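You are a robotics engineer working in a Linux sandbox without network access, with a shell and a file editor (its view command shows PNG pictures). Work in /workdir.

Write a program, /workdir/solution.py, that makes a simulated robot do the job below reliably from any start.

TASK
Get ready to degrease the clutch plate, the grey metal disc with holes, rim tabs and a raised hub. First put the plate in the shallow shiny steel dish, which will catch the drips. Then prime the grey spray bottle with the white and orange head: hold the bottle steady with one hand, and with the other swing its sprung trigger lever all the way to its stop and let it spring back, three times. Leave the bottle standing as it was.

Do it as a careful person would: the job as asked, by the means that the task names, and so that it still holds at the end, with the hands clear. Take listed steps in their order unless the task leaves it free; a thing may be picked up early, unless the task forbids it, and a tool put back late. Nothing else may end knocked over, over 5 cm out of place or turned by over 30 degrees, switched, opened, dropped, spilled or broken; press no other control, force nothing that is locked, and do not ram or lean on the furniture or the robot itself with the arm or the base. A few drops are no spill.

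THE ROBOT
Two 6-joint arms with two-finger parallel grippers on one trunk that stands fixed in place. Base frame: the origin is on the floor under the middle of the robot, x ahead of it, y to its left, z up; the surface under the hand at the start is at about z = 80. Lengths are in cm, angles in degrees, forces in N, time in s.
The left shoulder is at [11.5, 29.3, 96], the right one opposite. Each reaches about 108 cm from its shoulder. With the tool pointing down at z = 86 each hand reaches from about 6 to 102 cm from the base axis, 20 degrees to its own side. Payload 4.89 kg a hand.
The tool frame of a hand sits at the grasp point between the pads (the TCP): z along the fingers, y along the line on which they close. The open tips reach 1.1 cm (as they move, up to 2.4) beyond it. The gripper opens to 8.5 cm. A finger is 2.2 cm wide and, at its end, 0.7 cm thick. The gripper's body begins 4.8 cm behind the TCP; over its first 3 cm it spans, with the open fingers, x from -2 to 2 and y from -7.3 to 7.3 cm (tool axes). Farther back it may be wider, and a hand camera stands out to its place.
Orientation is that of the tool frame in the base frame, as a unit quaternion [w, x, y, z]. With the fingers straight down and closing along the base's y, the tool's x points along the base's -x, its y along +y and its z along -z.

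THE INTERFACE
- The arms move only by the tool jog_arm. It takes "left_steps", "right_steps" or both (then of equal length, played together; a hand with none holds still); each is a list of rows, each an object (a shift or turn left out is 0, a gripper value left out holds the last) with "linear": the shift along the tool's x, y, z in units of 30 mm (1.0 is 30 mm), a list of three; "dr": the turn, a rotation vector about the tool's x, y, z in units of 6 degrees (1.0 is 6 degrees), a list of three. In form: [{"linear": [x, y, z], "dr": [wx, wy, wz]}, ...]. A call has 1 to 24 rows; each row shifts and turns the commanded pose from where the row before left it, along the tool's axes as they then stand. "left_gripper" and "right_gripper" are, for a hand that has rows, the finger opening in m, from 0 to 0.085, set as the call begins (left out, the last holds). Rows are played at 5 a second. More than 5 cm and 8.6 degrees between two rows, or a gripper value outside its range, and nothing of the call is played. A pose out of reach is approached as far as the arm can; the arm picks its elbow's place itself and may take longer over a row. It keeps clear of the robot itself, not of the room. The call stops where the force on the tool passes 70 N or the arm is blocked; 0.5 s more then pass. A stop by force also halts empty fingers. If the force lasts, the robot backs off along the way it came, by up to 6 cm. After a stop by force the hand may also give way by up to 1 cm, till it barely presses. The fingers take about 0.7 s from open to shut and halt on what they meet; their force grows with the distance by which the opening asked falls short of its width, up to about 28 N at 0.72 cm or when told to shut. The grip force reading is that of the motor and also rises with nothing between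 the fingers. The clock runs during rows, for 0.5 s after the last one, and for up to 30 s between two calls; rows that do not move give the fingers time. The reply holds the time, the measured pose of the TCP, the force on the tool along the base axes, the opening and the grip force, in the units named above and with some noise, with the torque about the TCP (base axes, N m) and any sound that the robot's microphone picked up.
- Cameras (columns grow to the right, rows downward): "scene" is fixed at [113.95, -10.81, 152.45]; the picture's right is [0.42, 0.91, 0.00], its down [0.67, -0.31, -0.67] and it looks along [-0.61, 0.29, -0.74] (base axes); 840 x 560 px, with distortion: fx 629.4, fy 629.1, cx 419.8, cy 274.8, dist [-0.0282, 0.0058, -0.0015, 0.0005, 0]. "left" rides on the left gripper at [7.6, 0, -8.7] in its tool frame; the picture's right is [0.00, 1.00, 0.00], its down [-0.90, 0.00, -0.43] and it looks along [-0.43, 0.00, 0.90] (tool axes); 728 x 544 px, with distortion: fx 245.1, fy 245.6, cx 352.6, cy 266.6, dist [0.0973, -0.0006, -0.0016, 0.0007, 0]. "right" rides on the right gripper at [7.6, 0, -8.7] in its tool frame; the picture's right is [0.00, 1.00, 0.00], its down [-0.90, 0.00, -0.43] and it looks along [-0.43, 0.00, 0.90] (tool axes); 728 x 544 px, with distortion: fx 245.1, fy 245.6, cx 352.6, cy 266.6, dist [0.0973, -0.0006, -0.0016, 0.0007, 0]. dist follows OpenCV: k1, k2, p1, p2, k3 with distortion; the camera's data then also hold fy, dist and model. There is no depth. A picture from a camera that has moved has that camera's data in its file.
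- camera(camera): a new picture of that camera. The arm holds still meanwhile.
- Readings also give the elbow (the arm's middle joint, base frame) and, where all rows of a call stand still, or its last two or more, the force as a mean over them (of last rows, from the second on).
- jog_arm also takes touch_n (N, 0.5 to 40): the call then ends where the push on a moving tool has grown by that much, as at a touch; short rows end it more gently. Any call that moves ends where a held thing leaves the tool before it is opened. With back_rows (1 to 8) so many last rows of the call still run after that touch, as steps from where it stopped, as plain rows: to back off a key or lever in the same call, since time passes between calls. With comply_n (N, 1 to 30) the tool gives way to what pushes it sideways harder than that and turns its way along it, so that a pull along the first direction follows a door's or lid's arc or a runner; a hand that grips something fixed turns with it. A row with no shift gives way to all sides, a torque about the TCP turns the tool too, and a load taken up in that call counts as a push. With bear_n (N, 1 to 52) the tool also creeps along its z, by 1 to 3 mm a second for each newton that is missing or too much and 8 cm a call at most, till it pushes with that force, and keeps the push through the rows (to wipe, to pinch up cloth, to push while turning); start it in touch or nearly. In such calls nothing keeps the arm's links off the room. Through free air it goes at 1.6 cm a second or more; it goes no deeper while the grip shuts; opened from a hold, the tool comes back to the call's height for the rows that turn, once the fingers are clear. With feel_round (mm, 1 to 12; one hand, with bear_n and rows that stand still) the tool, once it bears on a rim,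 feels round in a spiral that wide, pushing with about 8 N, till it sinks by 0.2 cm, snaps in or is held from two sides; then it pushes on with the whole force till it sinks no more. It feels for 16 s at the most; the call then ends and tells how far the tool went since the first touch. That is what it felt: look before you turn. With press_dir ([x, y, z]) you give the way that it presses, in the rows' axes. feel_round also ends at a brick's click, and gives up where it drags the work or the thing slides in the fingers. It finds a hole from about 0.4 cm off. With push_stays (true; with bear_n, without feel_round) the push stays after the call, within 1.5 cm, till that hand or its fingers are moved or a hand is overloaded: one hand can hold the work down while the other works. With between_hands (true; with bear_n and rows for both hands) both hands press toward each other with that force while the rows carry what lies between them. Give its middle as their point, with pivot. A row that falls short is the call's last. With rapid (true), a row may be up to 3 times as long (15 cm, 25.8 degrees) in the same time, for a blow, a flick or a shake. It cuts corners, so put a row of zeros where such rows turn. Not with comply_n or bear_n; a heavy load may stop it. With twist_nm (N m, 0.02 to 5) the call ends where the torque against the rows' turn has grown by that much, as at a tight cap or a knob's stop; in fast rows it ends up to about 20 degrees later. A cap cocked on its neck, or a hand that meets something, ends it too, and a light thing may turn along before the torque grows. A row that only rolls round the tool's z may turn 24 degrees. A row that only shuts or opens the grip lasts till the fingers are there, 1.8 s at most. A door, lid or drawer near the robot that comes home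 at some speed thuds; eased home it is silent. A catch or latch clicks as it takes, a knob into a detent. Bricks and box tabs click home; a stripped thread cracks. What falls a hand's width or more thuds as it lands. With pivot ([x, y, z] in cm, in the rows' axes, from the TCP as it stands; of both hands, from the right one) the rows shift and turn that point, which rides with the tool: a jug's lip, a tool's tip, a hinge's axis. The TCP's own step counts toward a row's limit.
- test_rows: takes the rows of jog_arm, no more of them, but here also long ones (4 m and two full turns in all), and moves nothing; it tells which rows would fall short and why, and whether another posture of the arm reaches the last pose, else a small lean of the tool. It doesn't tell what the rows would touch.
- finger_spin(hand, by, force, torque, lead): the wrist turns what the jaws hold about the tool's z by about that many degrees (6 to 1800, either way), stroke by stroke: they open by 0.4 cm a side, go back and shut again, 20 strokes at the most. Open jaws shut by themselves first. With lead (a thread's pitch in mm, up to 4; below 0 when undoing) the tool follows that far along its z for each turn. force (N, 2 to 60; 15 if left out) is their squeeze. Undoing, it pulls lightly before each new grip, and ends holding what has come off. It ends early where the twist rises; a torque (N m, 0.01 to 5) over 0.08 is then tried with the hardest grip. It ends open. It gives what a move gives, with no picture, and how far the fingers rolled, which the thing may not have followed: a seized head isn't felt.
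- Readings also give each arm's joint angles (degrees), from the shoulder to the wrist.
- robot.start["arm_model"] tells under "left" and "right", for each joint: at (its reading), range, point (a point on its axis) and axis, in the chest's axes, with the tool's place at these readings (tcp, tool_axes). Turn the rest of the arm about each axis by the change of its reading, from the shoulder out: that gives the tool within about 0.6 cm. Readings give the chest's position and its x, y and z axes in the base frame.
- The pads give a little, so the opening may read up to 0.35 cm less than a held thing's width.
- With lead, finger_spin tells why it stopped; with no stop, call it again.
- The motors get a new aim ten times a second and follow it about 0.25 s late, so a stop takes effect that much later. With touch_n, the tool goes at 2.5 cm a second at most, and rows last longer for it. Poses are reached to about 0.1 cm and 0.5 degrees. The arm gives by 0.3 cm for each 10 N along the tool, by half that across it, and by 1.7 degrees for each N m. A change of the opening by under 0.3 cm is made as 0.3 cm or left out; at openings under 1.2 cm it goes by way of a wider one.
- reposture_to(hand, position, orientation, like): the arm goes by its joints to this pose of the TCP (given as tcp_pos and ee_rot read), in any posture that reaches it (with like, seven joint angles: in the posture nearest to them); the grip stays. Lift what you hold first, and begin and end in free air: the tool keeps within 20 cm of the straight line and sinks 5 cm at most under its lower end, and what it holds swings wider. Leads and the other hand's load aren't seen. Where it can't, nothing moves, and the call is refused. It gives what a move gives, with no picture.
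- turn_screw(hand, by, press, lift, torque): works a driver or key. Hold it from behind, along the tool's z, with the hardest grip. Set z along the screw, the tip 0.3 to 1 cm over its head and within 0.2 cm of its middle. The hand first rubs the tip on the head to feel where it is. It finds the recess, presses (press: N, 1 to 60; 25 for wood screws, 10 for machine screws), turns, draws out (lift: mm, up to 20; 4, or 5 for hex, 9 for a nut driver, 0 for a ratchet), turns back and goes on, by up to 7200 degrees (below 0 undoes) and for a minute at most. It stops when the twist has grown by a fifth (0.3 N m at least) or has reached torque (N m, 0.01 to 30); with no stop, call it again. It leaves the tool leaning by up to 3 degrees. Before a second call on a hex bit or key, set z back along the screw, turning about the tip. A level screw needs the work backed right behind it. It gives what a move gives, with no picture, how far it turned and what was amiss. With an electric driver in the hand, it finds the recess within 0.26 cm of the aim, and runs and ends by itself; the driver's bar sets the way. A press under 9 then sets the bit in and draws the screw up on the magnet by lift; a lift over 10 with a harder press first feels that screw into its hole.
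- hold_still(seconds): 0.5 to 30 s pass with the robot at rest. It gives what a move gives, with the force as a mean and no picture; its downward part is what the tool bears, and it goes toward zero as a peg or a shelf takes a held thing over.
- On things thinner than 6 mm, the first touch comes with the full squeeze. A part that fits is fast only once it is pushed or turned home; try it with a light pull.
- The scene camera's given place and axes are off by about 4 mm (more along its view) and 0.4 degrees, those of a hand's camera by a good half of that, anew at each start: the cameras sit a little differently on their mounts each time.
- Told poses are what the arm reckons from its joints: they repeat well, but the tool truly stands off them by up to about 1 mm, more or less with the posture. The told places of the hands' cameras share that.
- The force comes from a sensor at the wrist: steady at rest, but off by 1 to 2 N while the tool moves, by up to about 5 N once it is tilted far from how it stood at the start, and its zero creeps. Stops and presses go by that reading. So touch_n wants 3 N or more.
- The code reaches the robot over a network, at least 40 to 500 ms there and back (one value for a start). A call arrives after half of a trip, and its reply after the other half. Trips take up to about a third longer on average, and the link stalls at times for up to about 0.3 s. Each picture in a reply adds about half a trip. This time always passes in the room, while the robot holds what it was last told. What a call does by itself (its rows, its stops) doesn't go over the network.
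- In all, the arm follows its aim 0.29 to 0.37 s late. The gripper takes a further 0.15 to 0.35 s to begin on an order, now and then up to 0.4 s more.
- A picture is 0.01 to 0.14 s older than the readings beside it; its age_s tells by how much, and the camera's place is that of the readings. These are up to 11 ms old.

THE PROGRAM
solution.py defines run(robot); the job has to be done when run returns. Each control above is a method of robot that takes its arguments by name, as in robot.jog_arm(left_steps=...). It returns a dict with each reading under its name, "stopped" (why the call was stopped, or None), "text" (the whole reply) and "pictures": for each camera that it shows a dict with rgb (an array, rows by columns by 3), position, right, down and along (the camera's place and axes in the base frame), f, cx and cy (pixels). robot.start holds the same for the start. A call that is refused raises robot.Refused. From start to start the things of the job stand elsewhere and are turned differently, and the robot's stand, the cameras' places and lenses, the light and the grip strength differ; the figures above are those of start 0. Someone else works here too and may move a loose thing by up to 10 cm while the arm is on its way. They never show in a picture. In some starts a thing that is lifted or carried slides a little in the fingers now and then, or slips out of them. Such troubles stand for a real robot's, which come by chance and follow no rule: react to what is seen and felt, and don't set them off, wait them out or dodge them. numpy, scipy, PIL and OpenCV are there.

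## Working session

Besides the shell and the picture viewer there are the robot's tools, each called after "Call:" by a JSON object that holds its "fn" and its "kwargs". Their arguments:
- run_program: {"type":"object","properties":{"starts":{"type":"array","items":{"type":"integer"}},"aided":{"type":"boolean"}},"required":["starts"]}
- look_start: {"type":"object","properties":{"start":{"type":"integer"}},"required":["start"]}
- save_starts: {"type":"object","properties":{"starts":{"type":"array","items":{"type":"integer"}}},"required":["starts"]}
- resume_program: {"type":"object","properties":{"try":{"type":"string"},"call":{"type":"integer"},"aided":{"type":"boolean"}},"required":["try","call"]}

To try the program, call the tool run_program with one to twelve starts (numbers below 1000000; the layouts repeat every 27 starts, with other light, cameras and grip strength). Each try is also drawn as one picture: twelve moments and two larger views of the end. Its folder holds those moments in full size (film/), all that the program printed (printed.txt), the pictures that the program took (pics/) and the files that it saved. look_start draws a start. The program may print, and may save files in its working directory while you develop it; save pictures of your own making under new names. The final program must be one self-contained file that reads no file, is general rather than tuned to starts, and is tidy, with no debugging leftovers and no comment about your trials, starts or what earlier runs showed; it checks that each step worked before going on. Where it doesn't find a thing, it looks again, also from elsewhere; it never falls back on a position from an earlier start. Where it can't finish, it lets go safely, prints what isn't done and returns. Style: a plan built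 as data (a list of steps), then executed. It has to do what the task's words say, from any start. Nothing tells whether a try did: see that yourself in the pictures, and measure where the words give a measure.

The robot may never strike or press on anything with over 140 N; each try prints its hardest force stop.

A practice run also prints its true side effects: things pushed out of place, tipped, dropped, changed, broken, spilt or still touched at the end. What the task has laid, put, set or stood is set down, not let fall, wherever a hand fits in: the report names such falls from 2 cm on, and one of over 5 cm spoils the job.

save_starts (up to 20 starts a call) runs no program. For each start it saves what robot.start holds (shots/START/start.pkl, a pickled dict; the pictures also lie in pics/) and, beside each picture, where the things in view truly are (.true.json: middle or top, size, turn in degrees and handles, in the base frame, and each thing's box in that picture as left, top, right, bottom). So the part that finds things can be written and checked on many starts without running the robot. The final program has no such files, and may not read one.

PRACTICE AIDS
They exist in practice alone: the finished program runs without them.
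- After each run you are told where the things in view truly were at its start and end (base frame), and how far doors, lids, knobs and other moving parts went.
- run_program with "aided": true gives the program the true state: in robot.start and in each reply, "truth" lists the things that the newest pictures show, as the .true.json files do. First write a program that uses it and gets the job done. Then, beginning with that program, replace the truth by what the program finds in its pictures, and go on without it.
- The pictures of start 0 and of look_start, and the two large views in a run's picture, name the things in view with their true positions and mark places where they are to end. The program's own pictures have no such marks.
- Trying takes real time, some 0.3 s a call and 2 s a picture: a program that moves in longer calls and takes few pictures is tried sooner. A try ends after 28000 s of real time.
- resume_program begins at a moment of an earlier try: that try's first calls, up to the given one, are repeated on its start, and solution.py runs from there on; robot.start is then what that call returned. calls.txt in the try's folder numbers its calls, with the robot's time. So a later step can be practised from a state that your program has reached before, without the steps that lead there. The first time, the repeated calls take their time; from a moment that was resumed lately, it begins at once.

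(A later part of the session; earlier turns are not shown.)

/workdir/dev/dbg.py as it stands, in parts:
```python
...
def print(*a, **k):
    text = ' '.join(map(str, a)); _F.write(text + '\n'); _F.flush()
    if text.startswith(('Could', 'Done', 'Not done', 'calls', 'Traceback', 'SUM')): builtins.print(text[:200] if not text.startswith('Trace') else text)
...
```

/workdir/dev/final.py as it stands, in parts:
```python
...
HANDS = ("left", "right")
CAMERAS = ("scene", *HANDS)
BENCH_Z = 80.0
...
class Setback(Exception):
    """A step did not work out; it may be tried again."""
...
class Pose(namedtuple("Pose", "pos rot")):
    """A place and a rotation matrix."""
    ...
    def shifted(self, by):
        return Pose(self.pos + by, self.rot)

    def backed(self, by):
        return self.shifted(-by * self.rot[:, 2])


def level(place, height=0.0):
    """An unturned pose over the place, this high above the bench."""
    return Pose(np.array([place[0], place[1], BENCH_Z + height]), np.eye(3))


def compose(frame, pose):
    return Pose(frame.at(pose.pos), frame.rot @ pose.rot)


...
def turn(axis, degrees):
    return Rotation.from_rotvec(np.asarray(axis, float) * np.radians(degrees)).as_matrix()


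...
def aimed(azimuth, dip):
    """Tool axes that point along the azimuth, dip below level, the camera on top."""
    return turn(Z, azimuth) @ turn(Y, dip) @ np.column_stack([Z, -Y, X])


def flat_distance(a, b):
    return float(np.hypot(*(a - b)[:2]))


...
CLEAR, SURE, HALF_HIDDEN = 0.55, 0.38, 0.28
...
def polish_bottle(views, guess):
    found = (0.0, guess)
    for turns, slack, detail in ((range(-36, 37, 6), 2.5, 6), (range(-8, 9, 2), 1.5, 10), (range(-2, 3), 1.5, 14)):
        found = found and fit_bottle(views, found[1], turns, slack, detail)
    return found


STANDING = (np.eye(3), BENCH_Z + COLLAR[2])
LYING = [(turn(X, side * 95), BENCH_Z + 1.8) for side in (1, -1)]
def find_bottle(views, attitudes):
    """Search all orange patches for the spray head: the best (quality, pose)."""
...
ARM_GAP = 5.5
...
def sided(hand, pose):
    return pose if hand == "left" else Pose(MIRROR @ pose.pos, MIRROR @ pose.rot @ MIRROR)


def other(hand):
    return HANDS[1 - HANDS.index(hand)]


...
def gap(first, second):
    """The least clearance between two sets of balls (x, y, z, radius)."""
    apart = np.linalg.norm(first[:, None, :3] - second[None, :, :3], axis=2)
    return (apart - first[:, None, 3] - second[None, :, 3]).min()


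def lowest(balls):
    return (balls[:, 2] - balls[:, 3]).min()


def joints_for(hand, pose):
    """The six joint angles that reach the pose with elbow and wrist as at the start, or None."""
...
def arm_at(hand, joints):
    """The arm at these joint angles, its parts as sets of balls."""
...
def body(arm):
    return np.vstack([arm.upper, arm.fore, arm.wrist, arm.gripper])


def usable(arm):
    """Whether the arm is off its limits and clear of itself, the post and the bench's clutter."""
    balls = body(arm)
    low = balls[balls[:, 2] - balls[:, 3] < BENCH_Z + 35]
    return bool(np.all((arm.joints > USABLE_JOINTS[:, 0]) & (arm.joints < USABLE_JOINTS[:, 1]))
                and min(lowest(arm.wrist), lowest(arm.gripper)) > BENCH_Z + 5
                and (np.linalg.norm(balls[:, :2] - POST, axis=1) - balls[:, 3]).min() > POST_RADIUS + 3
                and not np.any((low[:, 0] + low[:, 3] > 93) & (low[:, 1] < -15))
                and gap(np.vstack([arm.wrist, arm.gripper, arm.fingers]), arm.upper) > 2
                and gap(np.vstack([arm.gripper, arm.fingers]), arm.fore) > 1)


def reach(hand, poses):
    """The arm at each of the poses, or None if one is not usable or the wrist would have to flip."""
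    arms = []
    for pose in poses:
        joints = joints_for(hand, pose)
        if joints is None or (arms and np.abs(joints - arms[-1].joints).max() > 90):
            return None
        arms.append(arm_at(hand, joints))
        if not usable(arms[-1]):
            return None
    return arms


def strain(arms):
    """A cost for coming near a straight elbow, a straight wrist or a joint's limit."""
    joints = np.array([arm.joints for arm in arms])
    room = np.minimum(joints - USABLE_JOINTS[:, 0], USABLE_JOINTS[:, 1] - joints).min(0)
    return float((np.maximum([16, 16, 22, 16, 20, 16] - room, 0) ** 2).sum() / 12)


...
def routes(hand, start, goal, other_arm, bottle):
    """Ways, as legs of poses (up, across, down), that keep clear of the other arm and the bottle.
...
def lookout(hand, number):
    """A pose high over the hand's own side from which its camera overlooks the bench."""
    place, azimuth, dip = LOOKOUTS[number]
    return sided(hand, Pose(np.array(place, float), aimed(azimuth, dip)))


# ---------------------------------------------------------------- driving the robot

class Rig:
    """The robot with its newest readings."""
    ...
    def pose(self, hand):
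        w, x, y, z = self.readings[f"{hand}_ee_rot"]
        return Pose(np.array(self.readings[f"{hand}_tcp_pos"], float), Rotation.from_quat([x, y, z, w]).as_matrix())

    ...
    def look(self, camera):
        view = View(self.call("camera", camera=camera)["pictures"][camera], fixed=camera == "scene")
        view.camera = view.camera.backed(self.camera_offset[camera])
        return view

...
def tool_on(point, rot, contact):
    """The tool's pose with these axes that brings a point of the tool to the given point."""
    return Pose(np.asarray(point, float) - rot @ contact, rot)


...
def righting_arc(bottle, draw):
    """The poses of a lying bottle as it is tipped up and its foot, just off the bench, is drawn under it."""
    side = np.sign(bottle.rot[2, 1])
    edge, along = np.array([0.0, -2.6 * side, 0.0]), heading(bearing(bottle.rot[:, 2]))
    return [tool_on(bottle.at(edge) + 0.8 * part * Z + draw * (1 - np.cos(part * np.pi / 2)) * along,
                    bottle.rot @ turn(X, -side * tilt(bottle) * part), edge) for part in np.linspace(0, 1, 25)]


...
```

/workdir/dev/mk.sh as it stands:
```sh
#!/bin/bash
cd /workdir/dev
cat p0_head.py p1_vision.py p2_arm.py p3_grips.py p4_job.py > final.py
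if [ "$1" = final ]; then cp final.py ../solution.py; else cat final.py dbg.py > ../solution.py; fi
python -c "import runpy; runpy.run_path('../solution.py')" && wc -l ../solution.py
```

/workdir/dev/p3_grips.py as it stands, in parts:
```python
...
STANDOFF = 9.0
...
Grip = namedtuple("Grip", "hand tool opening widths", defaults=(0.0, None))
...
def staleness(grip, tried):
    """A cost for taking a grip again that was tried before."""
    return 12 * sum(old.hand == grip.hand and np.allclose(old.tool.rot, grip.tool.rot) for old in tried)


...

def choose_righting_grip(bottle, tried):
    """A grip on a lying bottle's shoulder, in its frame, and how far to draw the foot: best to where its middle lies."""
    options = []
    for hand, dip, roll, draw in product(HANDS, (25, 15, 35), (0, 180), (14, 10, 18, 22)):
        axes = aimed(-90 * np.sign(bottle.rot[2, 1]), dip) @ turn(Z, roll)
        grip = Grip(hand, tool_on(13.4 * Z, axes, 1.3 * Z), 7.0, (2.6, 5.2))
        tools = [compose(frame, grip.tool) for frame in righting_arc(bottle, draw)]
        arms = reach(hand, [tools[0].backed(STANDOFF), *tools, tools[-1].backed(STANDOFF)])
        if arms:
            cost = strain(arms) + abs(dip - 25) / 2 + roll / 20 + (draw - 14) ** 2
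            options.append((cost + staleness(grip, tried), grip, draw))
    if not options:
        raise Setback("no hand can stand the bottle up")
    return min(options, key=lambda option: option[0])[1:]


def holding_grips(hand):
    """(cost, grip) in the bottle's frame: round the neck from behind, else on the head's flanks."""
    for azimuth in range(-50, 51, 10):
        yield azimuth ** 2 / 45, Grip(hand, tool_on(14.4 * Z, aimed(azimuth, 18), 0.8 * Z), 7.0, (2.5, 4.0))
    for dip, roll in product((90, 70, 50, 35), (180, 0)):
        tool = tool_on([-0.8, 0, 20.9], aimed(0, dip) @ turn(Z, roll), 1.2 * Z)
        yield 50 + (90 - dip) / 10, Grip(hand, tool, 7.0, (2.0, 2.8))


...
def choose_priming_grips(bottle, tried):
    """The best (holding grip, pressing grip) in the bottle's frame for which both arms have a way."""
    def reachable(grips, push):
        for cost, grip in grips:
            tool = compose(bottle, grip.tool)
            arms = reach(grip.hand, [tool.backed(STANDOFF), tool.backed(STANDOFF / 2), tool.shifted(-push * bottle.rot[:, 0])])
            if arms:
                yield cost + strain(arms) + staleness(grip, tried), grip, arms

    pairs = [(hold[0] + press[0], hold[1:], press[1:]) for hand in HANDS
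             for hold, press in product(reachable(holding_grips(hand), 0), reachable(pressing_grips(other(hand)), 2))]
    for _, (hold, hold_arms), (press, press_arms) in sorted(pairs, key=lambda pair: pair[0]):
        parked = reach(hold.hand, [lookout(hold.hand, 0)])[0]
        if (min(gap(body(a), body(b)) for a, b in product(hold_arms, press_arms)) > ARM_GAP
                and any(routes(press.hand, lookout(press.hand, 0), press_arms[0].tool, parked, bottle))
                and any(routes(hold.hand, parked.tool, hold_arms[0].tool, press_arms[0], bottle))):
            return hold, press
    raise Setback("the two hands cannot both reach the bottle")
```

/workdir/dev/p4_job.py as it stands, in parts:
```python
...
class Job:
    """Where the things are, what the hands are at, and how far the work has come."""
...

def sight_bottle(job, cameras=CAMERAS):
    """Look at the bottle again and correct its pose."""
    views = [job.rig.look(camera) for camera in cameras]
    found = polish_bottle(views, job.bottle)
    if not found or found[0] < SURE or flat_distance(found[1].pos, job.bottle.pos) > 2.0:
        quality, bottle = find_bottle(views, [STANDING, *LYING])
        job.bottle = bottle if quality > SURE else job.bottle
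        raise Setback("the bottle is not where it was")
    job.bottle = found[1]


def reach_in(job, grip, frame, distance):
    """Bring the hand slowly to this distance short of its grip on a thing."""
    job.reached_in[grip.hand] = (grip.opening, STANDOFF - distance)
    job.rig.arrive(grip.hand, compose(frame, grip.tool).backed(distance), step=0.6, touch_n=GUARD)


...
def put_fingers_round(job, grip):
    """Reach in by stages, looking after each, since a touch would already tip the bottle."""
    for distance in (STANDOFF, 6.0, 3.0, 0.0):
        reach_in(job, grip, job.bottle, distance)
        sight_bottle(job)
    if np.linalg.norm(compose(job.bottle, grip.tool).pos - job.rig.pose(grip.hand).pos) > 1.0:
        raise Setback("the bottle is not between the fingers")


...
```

```bash
cd /workdir && cut -c1-220 runs/014_start19/log.txt | head -120
```

```text
      P ((63.7, 24.8, 83.6), 0, 2) start
      D ((63.7, 24.8, 82.1), 0, 0) start
      B ((40.5, -5.9, 82.3), -25.0, 95) start
      T -0.0 start
== raise the hands #0 t102
== find the plate, the dish and the bottle #0 t102
   found [array([64.02, 24.25, 81.9 ]), array([63.67, 23.97, 80.  ]), array([ 36.63, -16.66,  83.29])] err [ 0.32 -0.55] err [-0.03 -0.83] 
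== grip the plate by its hub #3 t102
   grip left az+180 dip 90
   plate s0.79 [63.41 24.96 82.03] tilt 1.7 err [-0.29  0.16] w 7.04
   cam offset {'scene': 0.0, 'left': np.float64(-0.14095417361022952), 'right': 0.0} err [-0.23  0.16]
   plate s0.76 [63.49 24.9  82.05] tilt 2.5 err [-0.21  0.1 ] w 7.04
   plate s0.56 [63.47 24.95 82.02] tilt 1.8 err [-0.23  0.15] w 7.04
   closed hub 3.07 38.9
   plate s0.44 [63.52 24.93 82.01] tilt 1.4 err [-0.18  0.13] w 3.07
== carry the plate to the dish #14 t130
      P ((63.6, 25.0, 87.4), 0, 1) #15 t134 follow<slide<arrive<move_plate L[63.4 25.  89.1] R[ 48. -36. 122.]
   bottle ('q1.21', 2, '[ 36.91 -16.54  83.29]', 156, '')
   plate s0.32 [63.48 25.04 85.73] tilt 0.0 err [-0.12  0.04] w 3.07
   rim s0.51 [63.76 24.94 80.  ] err [0.06 0.04]
== set the plate down in the dish #18 t134
      P ((63.9, 24.9, 87.5), 0, 1) #19 t137 follow<slide<arrive<move_plate L[63.7 24.9 89.2] R[ 48. -36. 122.]
   plate s0.34 [63.77 24.91 85.81] tilt 1.1 err [-0.13  0.01] w 3.07
   rim s0.40 [63.8  25.15 80.  ] err [0.1  0.25]
   STOP stopped in row 15 (left hand): the force on the tool changed by as much as was asked; the commanded pose now l #21 t141 follow<slide<nudge<touch_down L[63.6 24.9 85.7] R[ 48. -36. 122.]
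      P ((63.9, 24.9, 84.1), 0, 1) #21 t141 follow<slide<nudge<touch_down L[63.6 24.9 85.7] R[ 48. -36. 122.]
   touch_down 2.34
      P ((63.7, 24.9, 83.6), 0, 4) #22 t144 set_fingers<let_go<seat_plate<act L[63.6 24.9 85.7] R[ 48. -36. 122.]
   plate s0.76 [63.62 24.97 81.9 ] tilt 4.7 err [-0.08  0.07] w 7.04
   rim s0.66 [63.3  24.92 80.  ] err [-0.4   0.02]
== take the hand away from the dish #24 t148
== stand the bottle up #28 t158
   righting left az -90 dip 25 14
   bottle ('q1.97', 3, '[ 36.72 -16.72  83.29]', 156, '')
   bottle ('q1.50', 3, '[ 36.49 -16.57  83.29]', 155, '')
   bottle ('q1.70', 3, '[ 36.5  -16.63  83.29]', 155, '')
   bottle ('q1.48', 3, '[ 36.51 -16.55  83.29]', 155, '')
   bottle ('q1.07', 3, '[ 36.57 -16.58  83.29]', 155, '')
   bottle None
   setback: the bottle is not where it was
Could not stand the bottle up: the bottle is not where it was.
== raise the hands #54 t182
== find the plate, the dish and the bottle #59 t197
   found [array([64.14, 24.29, 81.9 ]), array([63.75, 24.12, 80.  ]), array([ 36.97, -16.75,  83.29])] err [ 0.44 -0.61] err [ 0.05 -0.78] 
== take the hand away from the dish #62 t197
== stand the bottle up #62 t197
   righting left az -90 dip 35 14
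   bottle ('q2.04', 3, '[ 36.76 -16.73  83.29]', 156, '')
   bottle ('q1.04', 3, '[ 36.5  -16.61  83.29]', 155, '')
   bottle ('q1.10', 3, '[ 36.49 -16.6   83.29]', 155, '')
   bottle ('q1.03', 3, '[ 36.5  -16.62  83.29]', 155, '')
   bottle ('q0.54', 3, '[ 36.57 -16.63  83.29]', 155, '')
   bottle None
   setback: the bottle is not where it was
Could not stand the bottle up: the bottle is not where it was.
== raise the hands #88 t230
== find the plate, the dish and the bottle #92 t243
   found [array([64.12, 24.25, 81.9 ]), array([63.8 , 24.04, 80.  ]), array([ 36.66, -16.66,  83.29])] err [ 0.42 -0.65] err [ 0.1  -0.86] 
== take the hand away from the dish #95 t243
== stand the bottle up #95 t243
   righting left az -90 dip 15 14
   bottle ('q1.71', 3, '[ 36.74 -16.69  83.29]', 156, '')
   bottle ('q2.04', 3, '[ 36.5  -16.58  83.29]', 155, '')
   bottle ('q2.02', 3, '[ 36.53 -16.58  83.29]', 155, '')
   bottle ('q1.98', 3, '[ 36.53 -16.56  83.29]', 155, '')
   bottle ('q1.82', 3, '[ 36.24 -16.45  83.29]', 154, '')
   bottle ('q0.95', 3, '[ 36.47 -16.54  83.29]', 155, '')
   closed bottle 4.24 38.4
      B ((39.9, -6.8, 91.5), -25.0, 2) #122 t284 follow<stand_bottle<act<run L[40.6 -7.6 95.2] R[ 48. -36. 122.]
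   STOP stopped in row 4 (left hand): the force on the tool changed by as much as was asked; the commanded pose now li #123 t285 follow<slide<nudge<stand_bottle L[40.6 -7.6 95. ] R[ 48. -36. 122.]
      B ((39.0, -7.0, 91.3), -25.0, 2) #124 t288 set_fingers<let_go<stand_bottle<act L[40.6 -7.6 95. ] R[ 48. -36. 122.]
      B ((39.4, -7.2, 91.2), -26.0, 0) #125 t292 follow<slide<let_go<stand_bottle L[ 37.  -15.4  97.4] R[ 48. -36. 122.]
   bottle ('q1.34', 3, '[40.34 -7.63 80.  ]', 154, 'err [-0.08 -0.02] -0')
== clear the way to the bottle #128 t292
   setback: there is no free way for the left hand
   setback: there is no free way for the left hand
   setback: a hand has no free way up
Could not clear the way to the bottle: a hand has no free way up.
== raise the hands #128 t292
   setback: there is no free way for the left hand
   setback: there is no free way for the left hand
   setback: a hand has no free way up
Could not raise the hands: a hand has no free way up.
== raise the hands #128 t292
   setback: there is no free way for the left hand
   setback: there is no free way for the left hand
   setback: a hand has no free way up
Could not raise the hands: a hand has no free way up.
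== raise the hands #128 t292
   setback: there is no free way for the left hand
   setback: there is no free way for the left hand
   setback: a hand has no free way up
Could not raise the hands: a hand has no free way up.
== raise the hands #128 t292
   setback: there is no free way for the left hand
   setback: there is no free way for the left hand
   setback: a hand has no free way up
Could not raise the hands: a hand has no free way up.
== raise the hands #128 t292
   setback: there is no free way for the left hand
   setback: there is no free way for the left hand
   setback: a hand has no free way up
Could not raise the hands: a hand has no free way up.
== raise the hands #128 t292
   setback: there is no free way for the left hand
   setback: there is no free way for the left hand
   setback: a hand has no free way up
Could not raise the hands: a hand has no free way up.
== raise the hands #128 t292
   setback: there is no free way for the left hand
   setback: there is no free way for the left hand
   setback: a hand has no free way up
Could not raise the hands: a hand has no free way up.
== raise the hands #128 t292
   setback: there is no free way for the left hand
   setback: there is no free way for the left hand
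   setback: a hand has no free way up
Could not raise the hands: a hand has no free way up.
   setback: there is no free way for the left hand
   setback: there is no free way for the left hand
```

View /workdir/runs/014_start19/film.png

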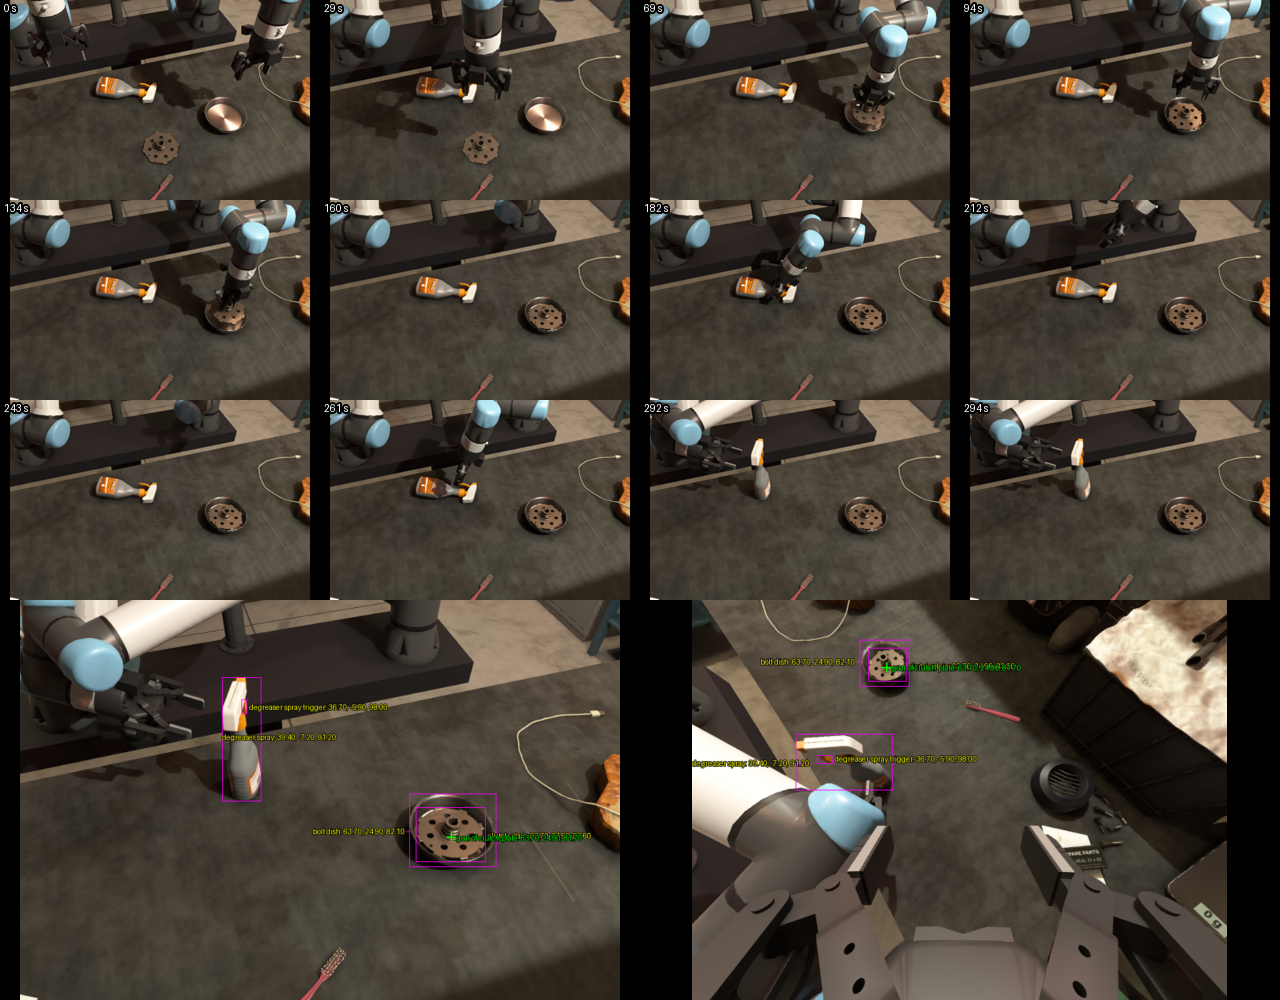

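```bash
cd /workdir/dev && cat > t_r2.py <<'EOF'
exec(open('final.py').read())
np.set_printoptions(precision=1,suppress=True,linewidth=170)
def why(hand,pose):
    j=joints_for(hand,pose)
    if j is None: return 'noik'
    arm=arm_at(hand,j); balls=body(arm)
    return (j.round(), 'low %.1f'%(min(lowest(arm.wrist), lowest(arm.gripper))-80), 'self %.1f %.1f'%(gap(np.vstack([arm.wrist, arm.gripper, arm.fingers]), arm.upper),gap(np.vstack([arm.gripper, arm.fingers]), arm.fore)),usable(arm))
B=Pose(np.array([36.5,-16.6,83.29]),turn(Z,155)@turn(X,95))
for hand in HANDS:
  for dip,roll in ((25,180),(35,180),(35,0),(45,180),(45,0),(55,180)):
    tool=tool_on(13.4 * Z, aimed(-90, dip) @ turn(Z, roll), 1.3 * Z)
    tools=[compose(f,tool) for f in righting_arc(B,4)]
    print(hand,dip,roll)
    for t in (tools[0],tools[12],tools[-1],tools[-1].backed(9)): print('   ',why(hand,t))
start=Pose(np.array([37,-15.4,97.4]),aimed(65,15)@turn(Z,180)); R=reach('right',[lookout('right',0)])[0]
for h in (0,4,8,12,16,20):
    p=start.shifted(h*Z); a=arm_at('left',joints_for('left',p))
    print(h,why('left',p),gap(np.vstack([body(a),a.fingers]),np.vstack([body(R),R.fingers])))
EOF
python t_r2.py
```

```text
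left 25 180
    (array([ 26.,  25., 116., 141.,  60.,  91.]), 'low 6.1', 'self 23.4 6.5', True)
    (array([ 50.,  26.,  89., 108., 106., 116.]), 'low 16.7', 'self 26.6 6.9', True)
    (array([ 65.,  57.,  41.,  44., 134., 154.]), 'low 9.9', 'self 27.2 4.2', True)
    noik
left 35 180
    (array([ 22.,  27., 118., 142.,  50.,  86.]), 'low 5.4', 'self 22.8 6.3', True)
    (array([ 46.,  22.,  94., 114.,  97., 111.]), 'low 17.0', 'self 26.7 7.1', True)
    (array([ 64.,  50.,  51.,  58., 129., 145.]), 'low 12.3', 'self 26.8 4.8', True)
    (array([ 68.,  66.,  12.,  34., 127., 148.]), 'low 17.4', 'self 24.0 4.4', False)
left 35 0
    (array([ 22.,  27., 118., 142.,  50., -94.]), 'low 3.0', 'self 22.8 6.3', False)
    (array([ 46.,  22.,  94., 114.,  97., -69.]), 'low 17.0', 'self 26.7 7.1', True)
    (array([ 64.,  50.,  51.,  58., 129., -35.]), 'low 15.6', 'self 26.8 1.9', True)
    (array([ 68.,  66.,  12.,  34., 127., -32.]), 'low 20.8', 'self 24.0 1.0', False)
left 45 180
    (array([ 18.,  29., 119., 140.,  40.,  80.]), 'low 3.9', 'self 22.4 6.1', False)
    (array([ 42.,  20.,  99., 119.,  88., 107.]), 'low 17.1', 'self 26.8 7.2', True)
    (array([ 62.,  44.,  59.,  71., 124., 137.]), 'low 14.6', 'self 26.6 5.6', True)
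    (array([ 66.,  53.,  33.,  52., 122., 141.]), 'low 21.0', 'self 27.0 5.7', False)
left 45 0
    (array([  18.,   29.,  119.,  140.,   40., -100.]), 'low 0.7', 'self 22.4 6.1', False)
    (array([ 42.,  20.,  99., 119.,  88., -73.]), 'low 17.1', 'self 26.8 7.2', True)
    (array([ 62.,  44.,  59.,  71., 124., -43.]), 'low 17.6', 'self 26.6 2.8', True)
    (array([ 66.,  53.,  33.,  52., 122., -39.]), 'low 24.0', 'self 27.0 3.0', False)
left 55 180
    (array([ 15.,  32., 119., 135.,  31.,  71.]), 'low 1.8', 'self 22.2 5.9', False)
    (array([ 38.,  18., 103., 123.,  78., 103.]), 'low 16.9', 'self 26.4 7.0', True)
    (array([ 60.,  39.,  66.,  82., 118., 131.]), 'low 16.9', 'self 26.6 6.0', True)
    (array([ 64.,  44.,  46.,  66., 117., 134.]), 'low 24.3', 'self 26.7 6.1', True)
right 25 180
    (array([ 38.,  32.,  95.,  99., 103., -24.]), 'low 6.1', 'self 26.6 6.9', True)
    (array([ 22.,  -2., 131., 141.,  78., -42.]), 'low 16.7', 'self 17.8 7.0', True)
    (array([-23., -26., 164., 142.,  25., -85.]), 'low 9.9', 'self -1.2 5.8', False)
    (array([ -55.,  -53.,  150.,   50.,   38., -143.]), 'low 13.7', 'self 0.7 6.0', False)
right 35 180
    (array([ 39.,  38.,  86.,  87., 106., -20.]), 'low 5.4', 'self 26.5 6.9', True)
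    (array([ 26.,   1., 124., 130.,  85., -39.]), 'low 17.0', 'self 20.7 7.2', True)
    (array([-16., -27., 160., 145.,  36., -75.]), 'low 12.3', 'self 1.8 6.0', False)
    (array([ -42.,  -55.,  148.,   70.,   38., -118.]), 'low 17.4', 'self 4.2 6.0', False)
right 35 0
    (array([ 39.,  38.,  86.,  87., 106., 160.]), 'low 3.0', 'self 26.5 6.9', False)
    (array([ 26.,   1., 124., 130.,  85., 141.]), 'low 17.0', 'self 20.7 7.2', True)
    (array([-16., -27., 160., 145.,  36., 105.]), 'low 15.6', 'self 1.8 6.0', False)
    (array([-42., -55., 148.,  70.,  38.,  62.]), 'low 20.8', 'self 5.9 6.0', False)
right 45 180
    (array([ 40.,  44.,  78.,  75., 109., -16.]), 'low 3.9', 'self 26.6 6.7', False)
    (array([ 29.,   5., 116., 119.,  91., -36.]), 'low 17.1', 'self 23.2 7.2', True)
    (array([ -8., -27., 154., 143.,  47., -67.]), 'low 14.6', 'self 5.3 6.2', True)
    (array([-27., -50., 145.,  93.,  45., -93.]), 'low 21.0', 'self 9.0 6.1', True)
right 45 0
    (array([ 40.,  44.,  78.,  75., 109., 164.]), 'low 0.7', 'self 26.6 6.7', False)
    (array([ 29.,   5., 116., 119.,  91., 144.]), 'low 17.1', 'self 23.2 7.2', True)
    (array([ -8., -27., 154., 143.,  47., 113.]), 'low 17.6', 'self 5.3 6.2', True)
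    (array([-27., -50., 145.,  93.,  45.,  87.]), 'low 24.0', 'self 10.0 6.1', True)
right 55 180
    (array([ 41.,  51.,  70.,  62., 111., -12.]), 'low 1.8', 'self 26.8 6.6', False)
    (array([ 32.,  10., 109., 109.,  97., -32.]), 'low 16.9', 'self 25.1 7.1', True)
    (array([ -0., -24., 148., 140.,  59., -61.]), 'low 16.9', 'self 8.8 6.5', True)
    (array([-13., -42., 141., 107.,  56., -75.]), 'low 24.3', 'self 13.2 6.4', True)
0 (array([ 65.,  62.,  33.,  27., 137., 163.]), 'low 9.8', 'self 23.3 2.7', True) 4.996714993437415
4 (array([ 65.,  61.,  28.,  22., 137., 163.]), 'low 13.8', 'self 21.4 2.3', True) 4.324187602617906
8 (array([ 65.,  62.,  20.,  15., 137., 163.]), 'low 17.8', 'self 19.1 1.4', True) 2.7892544234746985Traceback (most recent call last):
  File "/workdir/dev/t_r2.py", line 17, in <module>
    p=start.shifted(h*Z); a=arm_at('left',joints_for('left',p))
                            ~~~~~~^^^^^^^^^^^^^^^^^^^^^^^^^^^^^
  File "<string>", line 425, in arm_at
TypeError: 'NoneType' object is not subscriptable
```

```bash
cd /workdir/dev && python - <<'EOF'
s=open('p2_arm.py').read()
s=s.replace("def usable(arm):","def usable(arm, headroom):").replace("lowest(arm.gripper)) > BENCH_Z + 5","lowest(arm.gripper)) > BENCH_Z + headroom")
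s=s.replace("def reach(hand, poses):","def reach(hand, poses, headroom=5.0):").replace("if not usable(arms[-1]):","if not usable(arms[-1], headroom):")
s=s.replace('''    return sided(hand, Pose(np.array(place, float), aimed(azimuth, dip)))
''','''    return sided(hand, Pose(np.array(place, float), aimed(azimuth, dip)))


def parked(hand):
    return arm_at(hand, joints_for(hand, lookout(hand, 0)))
''')
open('p2_arm.py','w').write(s)
s=open('p3_grips.py').read()
a=s.index("def choose_righting_grip"); b=s.index("def holding_grips")
s=s[:a]+'''def choose_righting_grip(bottle, tried):
    """A grip on a lying bottle's shoulder, in its frame, and how far to draw the foot: best, it keeps its place."""
    options = []
    for hand, dip, roll, draw in product(HANDS, (25, 15, 35, 45), (0, 180), (3, 5, 8, 12, 16, 20)):
        axes = aimed(-90 * np.sign(bottle.rot[2, 1]), dip) @ turn(Z, roll)
        grip, arc = Grip(hand, tool_on(13.1 * Z, axes, 1.3 * Z), 7.0, (2.6, 5.6)), righting_arc(bottle, draw)
        tools = [compose(frame, grip.tool) for frame in arc]
        arms = reach(hand, [tools[0].backed(STANDOFF), *tools, tools[-1].backed(STANDOFF)], headroom=3.5)
        idle = parked(other(hand))
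        if (arms and min(gap(body(arm), body(idle)) for arm in arms) > ARM_GAP
                and any(routes(hand, arms[-1].tool, lookout(hand, 0), idle, arc[-1]))):
            cost = strain(arms) + abs(dip - 25) / 2 + roll / 20 + 10 * draw
            options.append((cost + staleness(grip, tried), grip, draw))
    if not options:
        raise Setback("no hand can stand the bottle up")
    return min(options, key=lambda option: option[0])[1:]


'''+s[b:]
s=s.replace("        parked = reach(hold.hand, [lookout(hold.hand, 0)])[0]\n","")
s=s.replace("press_arms[0].tool, parked, bottle))","press_arms[0].tool, parked(hold.hand), bottle))")
s=s.replace("routes(hold.hand, parked.tool, hold_arms","routes(hold.hand, lookout(hold.hand, 0), hold_arms")
open('p3_grips.py','w').write(s)
s=open('p4_job.py').read()
a=s.index("def sight_bottle"); b=s.index("def reach_in")
s=s[:a]+'''def sight_bottle(job, cameras=CAMERAS, may_be_hidden=False):
    """Look at the bottle again and correct its pose."""
    views = [job.rig.look(camera) for camera in cameras]
    found = polish_bottle(views, job.bottle)
    if found and found[0] > SURE and flat_distance(found[1].pos, job.bottle.pos) < 2.0:
        job.bottle = found[1]
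        return
    quality, bottle = find_bottle(views, [STANDING, *LYING])
    if quality > SURE:
        job.bottle = bottle
        raise Setback("the bottle is not where it was")
    if not may_be_hidden:
        raise Setback("no camera shows the bottle")


'''+s[b:]
s=s.replace('''        reach_in(job, grip, job.bottle, distance)
        sight_bottle(job)
''','''        reach_in(job, grip, job.bottle, distance)
        sight_bottle(job, may_be_hidden=distance < STANDOFF)
''')
open('p4_job.py','w').write(s)
EOF
./mk.sh; cat > t_r.py <<'EOF'
exec(open('final.py').read())
import time
np.set_printoptions(precision=0,suppress=True,linewidth=170)
rot=turn(Z,155)@turn(X,95)
for d in [(0,0),(.7,.5),(-.7,-.5),(.5,-.7),(-.5,.7),(8,0),(-8,0),(0,8),(0,-8),(6,6),(-6,-6),(6,-6),(-6,6)]:
    B=Pose(np.array([36.5+d[0],-16.6+d[1],83.29]),rot); t=time.time()
    try:
        g,draw=choose_righting_grip(B,[]); z=g.tool.rot[:,2]; E=righting_arc(B,draw)[-1]
        o='%s dip %.0f camz %.1f draw %d'%(g.hand,np.degrees(np.arcsin(-z[2])),g.tool.rot[2,0],draw)
        h,p=choose_priming_grips(Pose(level(E.pos).pos,E.rot),[]); o+=' hold %s %s'%(h.hand,h.tool.pos)
    except Setback as e: o=str(e)
    print(d,o,'%.1f'%(time.time()-t))
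EOF
python t_r.py
```

```text
1272 ../solution.py
(0, 0) right dip 45 camz -0.7 draw 3 hold right [-1.  0. 15.] 7.5
(0.7, 0.5) right dip 45 camz -0.7 draw 3 hold right [-1.  0. 15.] 9.4
(-0.7, -0.5) right dip 45 camz -0.7 draw 3 hold right [-1.  0. 15.] 6.3
(0.5, -0.7) right dip 45 camz -0.7 draw 3 hold right [-1.  0. 15.] 7.0
(-0.5, 0.7) right dip 45 camz -0.7 draw 3 hold right [-1.  0. 15.] 5.1
(8, 0) right dip 45 camz -0.7 draw 3 hold right [-1.  0. 15.] 6.6
(-8, 0) right dip 45 camz -0.7 draw 12 hold right [-1.  0. 15.] 1.4
(0, 8) left dip 45 camz -0.7 draw 3 hold right [-1.  0. 15.] 2.2
(0, -8) right dip 45 camz -0.7 draw 8 hold right [-1.  0. 15.] 2.9
(6, 6) right dip 45 camz -0.7 draw 3 hold right [-1.  0. 15.] 9.7
(-6, -6) right dip 45 camz -0.7 draw 12 hold right [-1.  0. 15.] 2.9
(6, -6) right dip 25 camz 0.9 draw 3 hold right [-1.  0. 15.] 4.1
(-6, 6) right dip 45 camz -0.7 draw 5 hold right [-1.  0. 15.] 2.2
```

```bash
cd /workdir/dev && cat >> dbg.py <<'EOF'
_jinit = Job.__init__
def _ji(self, robot):
    _jinit(self, robot); self.seated = robot.start['time_s'] > 50
Job.__init__ = _ji
EOF
./mk.sh
```

```text
1276 ../solution.py
```

Call:
{"fn": "resume_program", "kwargs": {"try": "013_start19", "call": 51, "aided": true}}

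```text
start 19: the program ran to its end; ended at 355 s after 169 calls; force stops 0; side effects: spray was pushed out of place; picture: runs/015_start19/film.png
truly, at the start (base frame, cm): clutch plate middle [68.0, -0.6, 81.7], turned 115.0 degrees; bolt dish middle [63.7, 24.8, 82.1], turned 42.0 degrees; degreaser spray middle [40.5, -5.9, 82.3], turned -25.0 degrees; degreaser spray trigger middle [40.6, 1.5, 81.7], turned to -0.0 degrees (shut 0.0, open 20.0); charging cable middle [58.4, 58.8, 81.9]; taped parcel middle [67.4, 59.4, 82.5], turned -90.0 degrees
truly, at the end (base frame, cm): clutch plate middle [63.7, 24.8, 83.6], turned 115.0 degrees; bolt dish middle [63.7, 24.8, 82.1], turned 42.0 degrees; degreaser spray middle [36.5, -13.7, 91.2], turned -28.0 degrees; degreaser spray trigger middle [33.8, -12.3, 98.0], turned to -0.0 degrees (shut 0.0, open 20.0)
truly, parts that move: degreaser spray trigger turns from 0 (shut) to 20 (open) degrees: -0 at the start, -0 to 20 on the way, -0 at the end
Done: the plate lies in the dish, and the bottle is primed and stands.
SUM travel [1.63, 1.59, 1.55] angles [20.0, 20.0, 20.0] ['right az -90 dip 45', 'left az+180 dip 35', 'right az  +0 dip 18']
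calls 169 cpu 25
```

```bash
cd /workdir && cut -c1-200 runs/015_start19/log.txt | grep -v push | head -70
```

```text
      P ((63.7, 24.8, 83.6), 0, 2) start
      D ((63.7, 24.8, 82.1), 0, 0) start
      B ((40.5, -5.9, 82.3), -25.0, 95) start
      T -0.0 start
== raise the hands #0 t102
== find the plate, the dish and the bottle #0 t102
   found [array([64.02, 24.25, 81.9 ]), array([63.68, 23.97, 80.  ]), array([ 36.62, -16.67,  83.29])] err [ 0.32 -0.55] err [-0.02 -0.83] 
== take the hand away from the dish #3 t102
== stand the bottle up #3 t102
   righting right az -90 dip 45 3
   bottle ('q2.22', 3, '[ 36.33 -16.33  83.29]', 155, '')
   bottle ('q0.65', 3, '[ 36.3  -16.08  83.29]', 155, '')
   bottle ('q1.02', 3, '[ 36.27 -16.1   83.29]', 155, '')
   bottle ('q0.70', 3, '[ 36.3  -16.11  83.29]', 155, '')
   bottle None
   bottle None
      B ((40.2, -5.9, 82.2), -25.0, 95) #31 t150 set_fingers<close_on<g<stand_bottle L[ 48.  36. 122.] R[42.3 -3.4 83.1]
   closed bottle 4.24 38.1
      B ((36.1, -14.7, 91.5), -28.0, 5) #32 t156 follow<stand_bottle<act<run L[ 48.  36. 122.] R[ 36.  -17.   95.5]
   STOP stopped in row 4 (right hand): the force on the tool changed by as much as was asked; the commanded pose now l #33 t158 follow<slide<nudge<stand_bottle L[ 48.  36. 122.] R[ 36.  -16.9  95.3]
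      B ((36.6, -13.6, 91.3), -28.0, 1) #34 t160 set_fingers<let_go<stand_bottle<act L[ 48.  36. 122.] R[ 36.  -16.9  95.3]
   bottle ('q2.11', 3, '[ 36.93 -14.36  80.  ]', 151, 'err [0.26 0.38] -1')
== clear the way to the bottle #38 t165
== hold the bottle steady #42 t176
   grips right az  +0 dip 18 left az+180 dip 35
   bottle ('q2.22', 3, '[ 37.54 -14.36  80.  ]', 151, 'err [-0.28  0.1 ] -1')
   bottle ('q2.31', 3, '[ 37.61 -14.4   80.  ]', 151, 'err [-0.36  0.09] -1')
   bottle ('q1.64', 3, '[ 37.69 -14.34  80.  ]', 152, 'err [-0.4   0.01] -0')
   bottle ('q1.62', 3, '[ 37.74 -14.37  80.  ]', 152, 'err [-0.46  0.01] -0')
   bottle ('q1.63', 3, '[ 37.69 -14.33  80.  ]', 152, 'err [-0.39 -0.  ] -0')
   bottle ('q1.63', 3, '[ 37.66 -14.32  80.  ]', 152, 'err [-0.36  0.01] -0')
   bottle ('q1.63', 3, '[ 37.71 -14.36  80.  ]', 152, 'err [-0.42  0.01] -0')
   bottle ('q1.63', 3, '[ 37.66 -14.32  80.  ]', 152, 'err [-0.36  0.  ] -0')
   force right [-2.1  0.1 -0.2]
   closed bottle 3.12 38.1
   force right [-1.5  0.2 -0.2]
   force right [-1.9  0.2  3.6]
   force right [-1.8  0.4  7.6]
== feel for the trigger #87 t234
   bottle ('q1.63', 2, '[ 37.59 -14.44  80.  ]', 151, 'err [-0.35  0.14] -1')
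   force left [-2.2 -2.  -2. ]
== work the trigger, stroke 1 #100 t251
   SOUND heard: click #101 t253 follow<slide<press_to<press_till L[ 32.2 -11.4  96.8] R[ 38.6 -14.9  94.7]
      T 15.2 #101 t253 follow<slide<press_to<press_till L[ 32.2 -11.4  96.8] R[ 38.6 -14.9  94.7]
      B ((36.8, -13.8, 91.3), -29.0, 1) #103 t255 follow<slide<press_to<press_till L[ 32.4 -11.6  96.8] R[ 38.7 -14.9  94.7]
      T 18.4 #103 t255 follow<slide<press_to<press_till L[ 32.4 -11.6  96.8] R[ 38.7 -14.9  94.7]
      T 20.0 #105 t258 follow<slide<press_to<press_till L[ 32.7 -11.7  96.9] R[ 38.8 -14.9  94.7]
      B ((37.0, -14.0, 91.4), -28.0, 3) #109 t263 follow<slide<press_to<press_till L[ 33.  -11.9  97. ] R[ 39.  -15.1  94.8]
      B ((36.5, -13.7, 91.2), -28.0, 0) #111 t265 follow<slide<press_to<work_trigger L[ 30.4 -10.4  96.8] R[ 38.4 -14.7  94.6]
      T -0.0 #111 t265 follow<slide<press_to<work_trigger L[ 30.4 -10.4  96.8] R[ 38.4 -14.7  94.6]
== work the trigger, stroke 2 #118 t274
   SOUND heard: click #119 t276 follow<slide<press_to<press_till L[ 32.1 -11.4  96.9] R[ 38.6 -14.9  94.6]
      T 14.7 #119 t276 follow<slide<press_to<press_till L[ 32.1 -11.4  96.9] R[ 38.6 -14.9  94.6]
      T 19.3 #121 t278 follow<slide<press_to<press_till L[ 32.4 -11.6  96.9] R[ 38.6 -14.9  94.7]
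      B ((36.8, -13.9, 91.3), -28.0, 1) #123 t281 follow<slide<press_to<press_till L[ 32.6 -11.7  96.8] R[ 38.7 -14.9  94.7]
      T 20.0 #123 t281 follow<slide<press_to<press_till L[ 32.6 -11.7  96.8] R[ 38.7 -14.9  94.7]
      B ((37.0, -14.0, 91.4), -28.0, 3) #127 t286 follow<slide<press_to<press_till L[ 32.9 -11.8  96.9] R[ 38.9 -15.1  94.7]
      B ((36.5, -13.7, 91.2), -28.0, 0) #129 t288 follow<slide<press_to<work_trigger L[ 30.3 -10.4  96.8] R[ 38.4 -14.8  94.6]
      T -0.0 #129 t288 follow<slide<press_to<work_trigger L[ 30.3 -10.4  96.8] R[ 38.4 -14.8  94.6]
== work the trigger, stroke 3 #138 t299
   SOUND heard: click #139 t301 follow<slide<press_to<press_till L[ 32.2 -11.4  96.9] R[ 38.6 -14.9  94.7]
      T 15.7 #139 t301 follow<slide<press_to<press_till L[ 32.2 -11.4  96.9] R[ 38.6 -14.9  94.7]
      T 19.7 #141 t304 follow<slide<press_to<press_till L[ 32.5 -11.6  96.9] R[ 38.6 -14.9  94.7]
      B ((36.7, -13.9, 91.3), -28.0, 1) #142 t305 force<press_till<g L[ 32.5 -11.6  96.9] R[ 38.6 -14.9  94.7]
      B ((36.5, -13.7, 91.2), -28.0, 0) #147 t311 follow<slide<press_to<work_trigger L[ 30.3 -10.5  96.8] R[ 38.4 -14.8  94.6]
      T -0.0 #147 t311 follow<slide<press_to<work_trigger L[ 30.3 -10.5  96.8] R[ 38.4 -14.8  94.6]
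== let go of the bottle #154 t320
== check that the plate lies in the dish and the bottle stands #166 t354
   found [array([64.01, 24.27, 81.9 ]), array([63.82, 23.75, 80.  ]), array([ 37.4 , -14.44,  80.  ])] err [ 0.31 -0.53] err [ 0.12 -1.05] err [-0.2   0.23] -1
Done: the plate lies in the dish, and the bottle is primed and stands.
```

View /workdir/runs/015_start19/film.png

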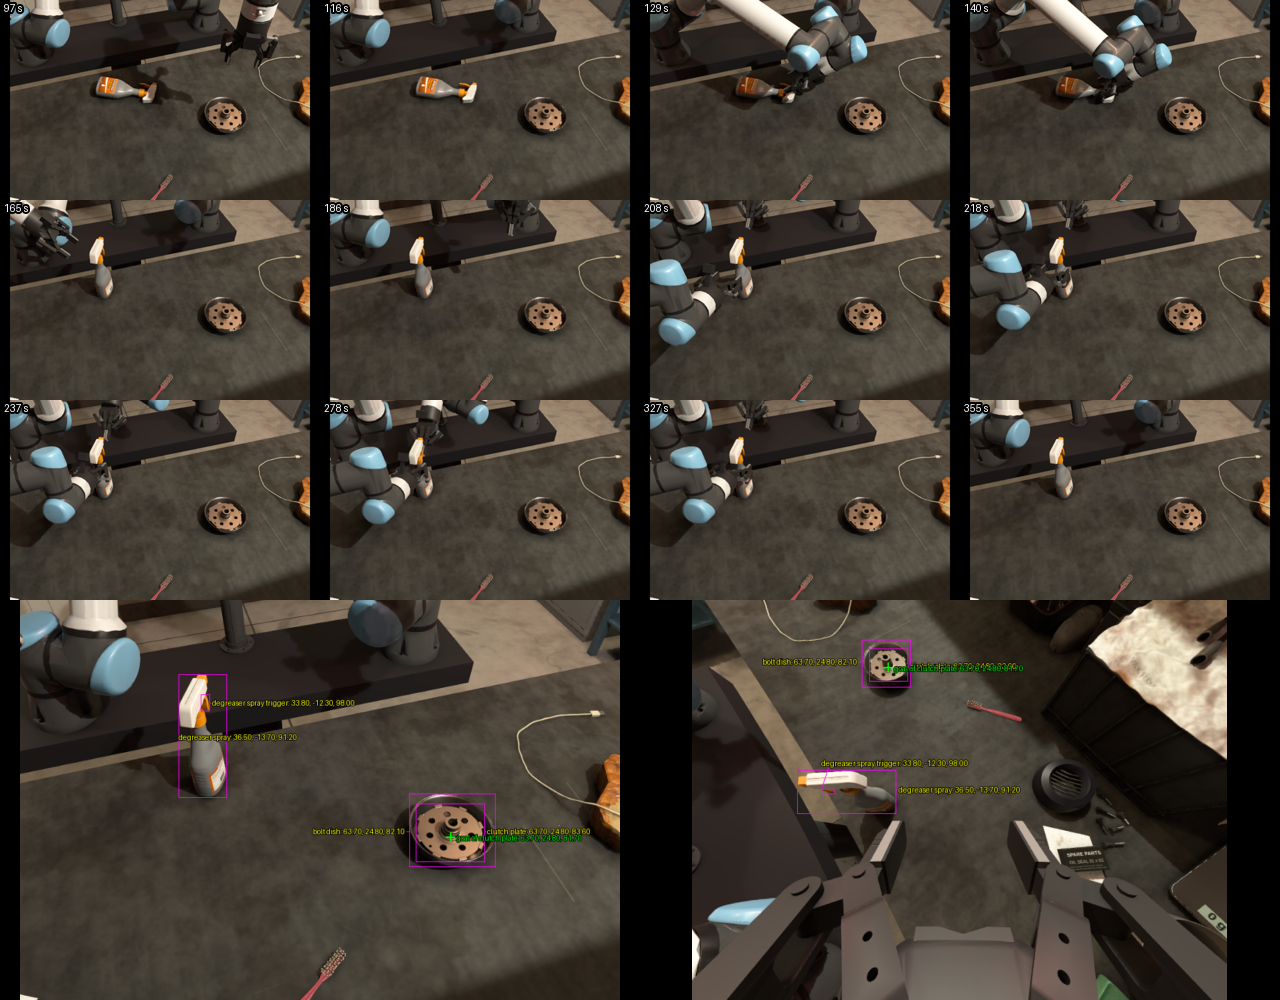

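```bash
cd /workdir/dev && sed -i 's/(0, 180), (3, 5, 8, 12, 16, 20)):/(0, 180), (8, 4, 12, 16, 20)):/; s/roll \/ 20 + 10 \* draw/roll \/ 20 + 10 * abs(draw - 8)/' p3_grips.py && ./mk.sh && python t_r.py
```

```text
1276 ../solution.py
(0, 0) right dip 45 camz -0.7 draw 8 hold right [-1.  0. 15.] 6.1
(0.7, 0.5) right dip 45 camz -0.7 draw 8 hold right [-1.  0. 15.] 6.1
(-0.7, -0.5) right dip 45 camz -0.7 draw 8 hold right [-1.  0. 15.] 3.8
(0.5, -0.7) right dip 45 camz -0.7 draw 8 hold right [-1.  0. 15.] 4.4
(-0.5, 0.7) right dip 45 camz -0.7 draw 8 hold right [-1.  0. 15.] 3.4
(8, 0) right dip 45 camz -0.7 draw 8 hold right [-1.  0. 15.] 7.1
(-8, 0) right dip 45 camz -0.7 draw 12 hold right [-1.  0. 15.] 1.5
(0, 8) left dip 35 camz -0.8 draw 8 hold right [-1.  0. 15.] 3.2
(0, -8) right dip 45 camz -0.7 draw 8 hold right [-1.  0. 15.] 3.1
(6, 6) right dip 45 camz -0.7 draw 8 hold right [-1.  0. 15.] 6.2
(-6, -6) right dip 45 camz -0.7 draw 12 hold right [-1.  0. 15.] 1.7
(6, -6) right dip 45 camz -0.7 draw 8 hold right [-1.  0. 15.] 2.2
(-6, 6) right dip 45 camz -0.7 draw 8 hold right [-1.  0. 15.] 1.3
```

Call:
{"fn": "resume_program", "kwargs": {"try": "013_start19", "call": 51, "aided": true}}

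```text
start 19: the program ran to its end; ended at 576 s after 301 calls; force stops 0; side effects: spray was pushed out of place; spray was dropped, not set down; picture: runs/016_start19/film.png
truly, at the start (base frame, cm): clutch plate middle [68.0, -0.6, 81.7], turned 115.0 degrees; bolt dish middle [63.7, 24.8, 82.1], turned 42.0 degrees; degreaser spray middle [40.5, -5.9, 82.3], turned -25.0 degrees; degreaser spray trigger middle [40.6, 1.5, 81.7], turned to -0.0 degrees (shut 0.0, open 20.0); charging cable middle [58.4, 58.8, 81.9]; taped parcel middle [67.4, 59.4, 82.5], turned -90.0 degrees
truly, at the end (base frame, cm): clutch plate middle [63.7, 24.8, 83.6], turned 115.0 degrees; bolt dish middle [63.7, 24.8, 82.1], turned 42.0 degrees; degreaser spray middle [43.1, 30.3, 91.2], turned -14.0 degrees; degreaser spray trigger middle [40.1, 31.0, 98.0], turned to -0.0 degrees (shut 0.0, open 20.0)
truly, parts that move: degreaser spray trigger turns from 0 (shut) to 20 (open) degrees: -0 at the start, -0 to 20 on the way, -0 at the end
Could not stand the bottle up: the bottle did not follow the hand.
Could not stand the bottle up: the bottle did not follow the hand.
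Could not stand the bottle up: no camera shows the bottle.
Could not stand the bottle up: no camera shows the bottle.
Done: the plate lies in the dish, and the bottle is primed and stands.
SUM travel [1.68, 1.68, 1.7] angles [20.0, 20.0, 20.0] ['right az -90 dip 45', 'left az -90 dip 45', 'left az -90 dip 25', 'left az -90 dip 35', 'left az-140 dip 35', 'right az -20 dip 18']
calls 301 cpu 83
```

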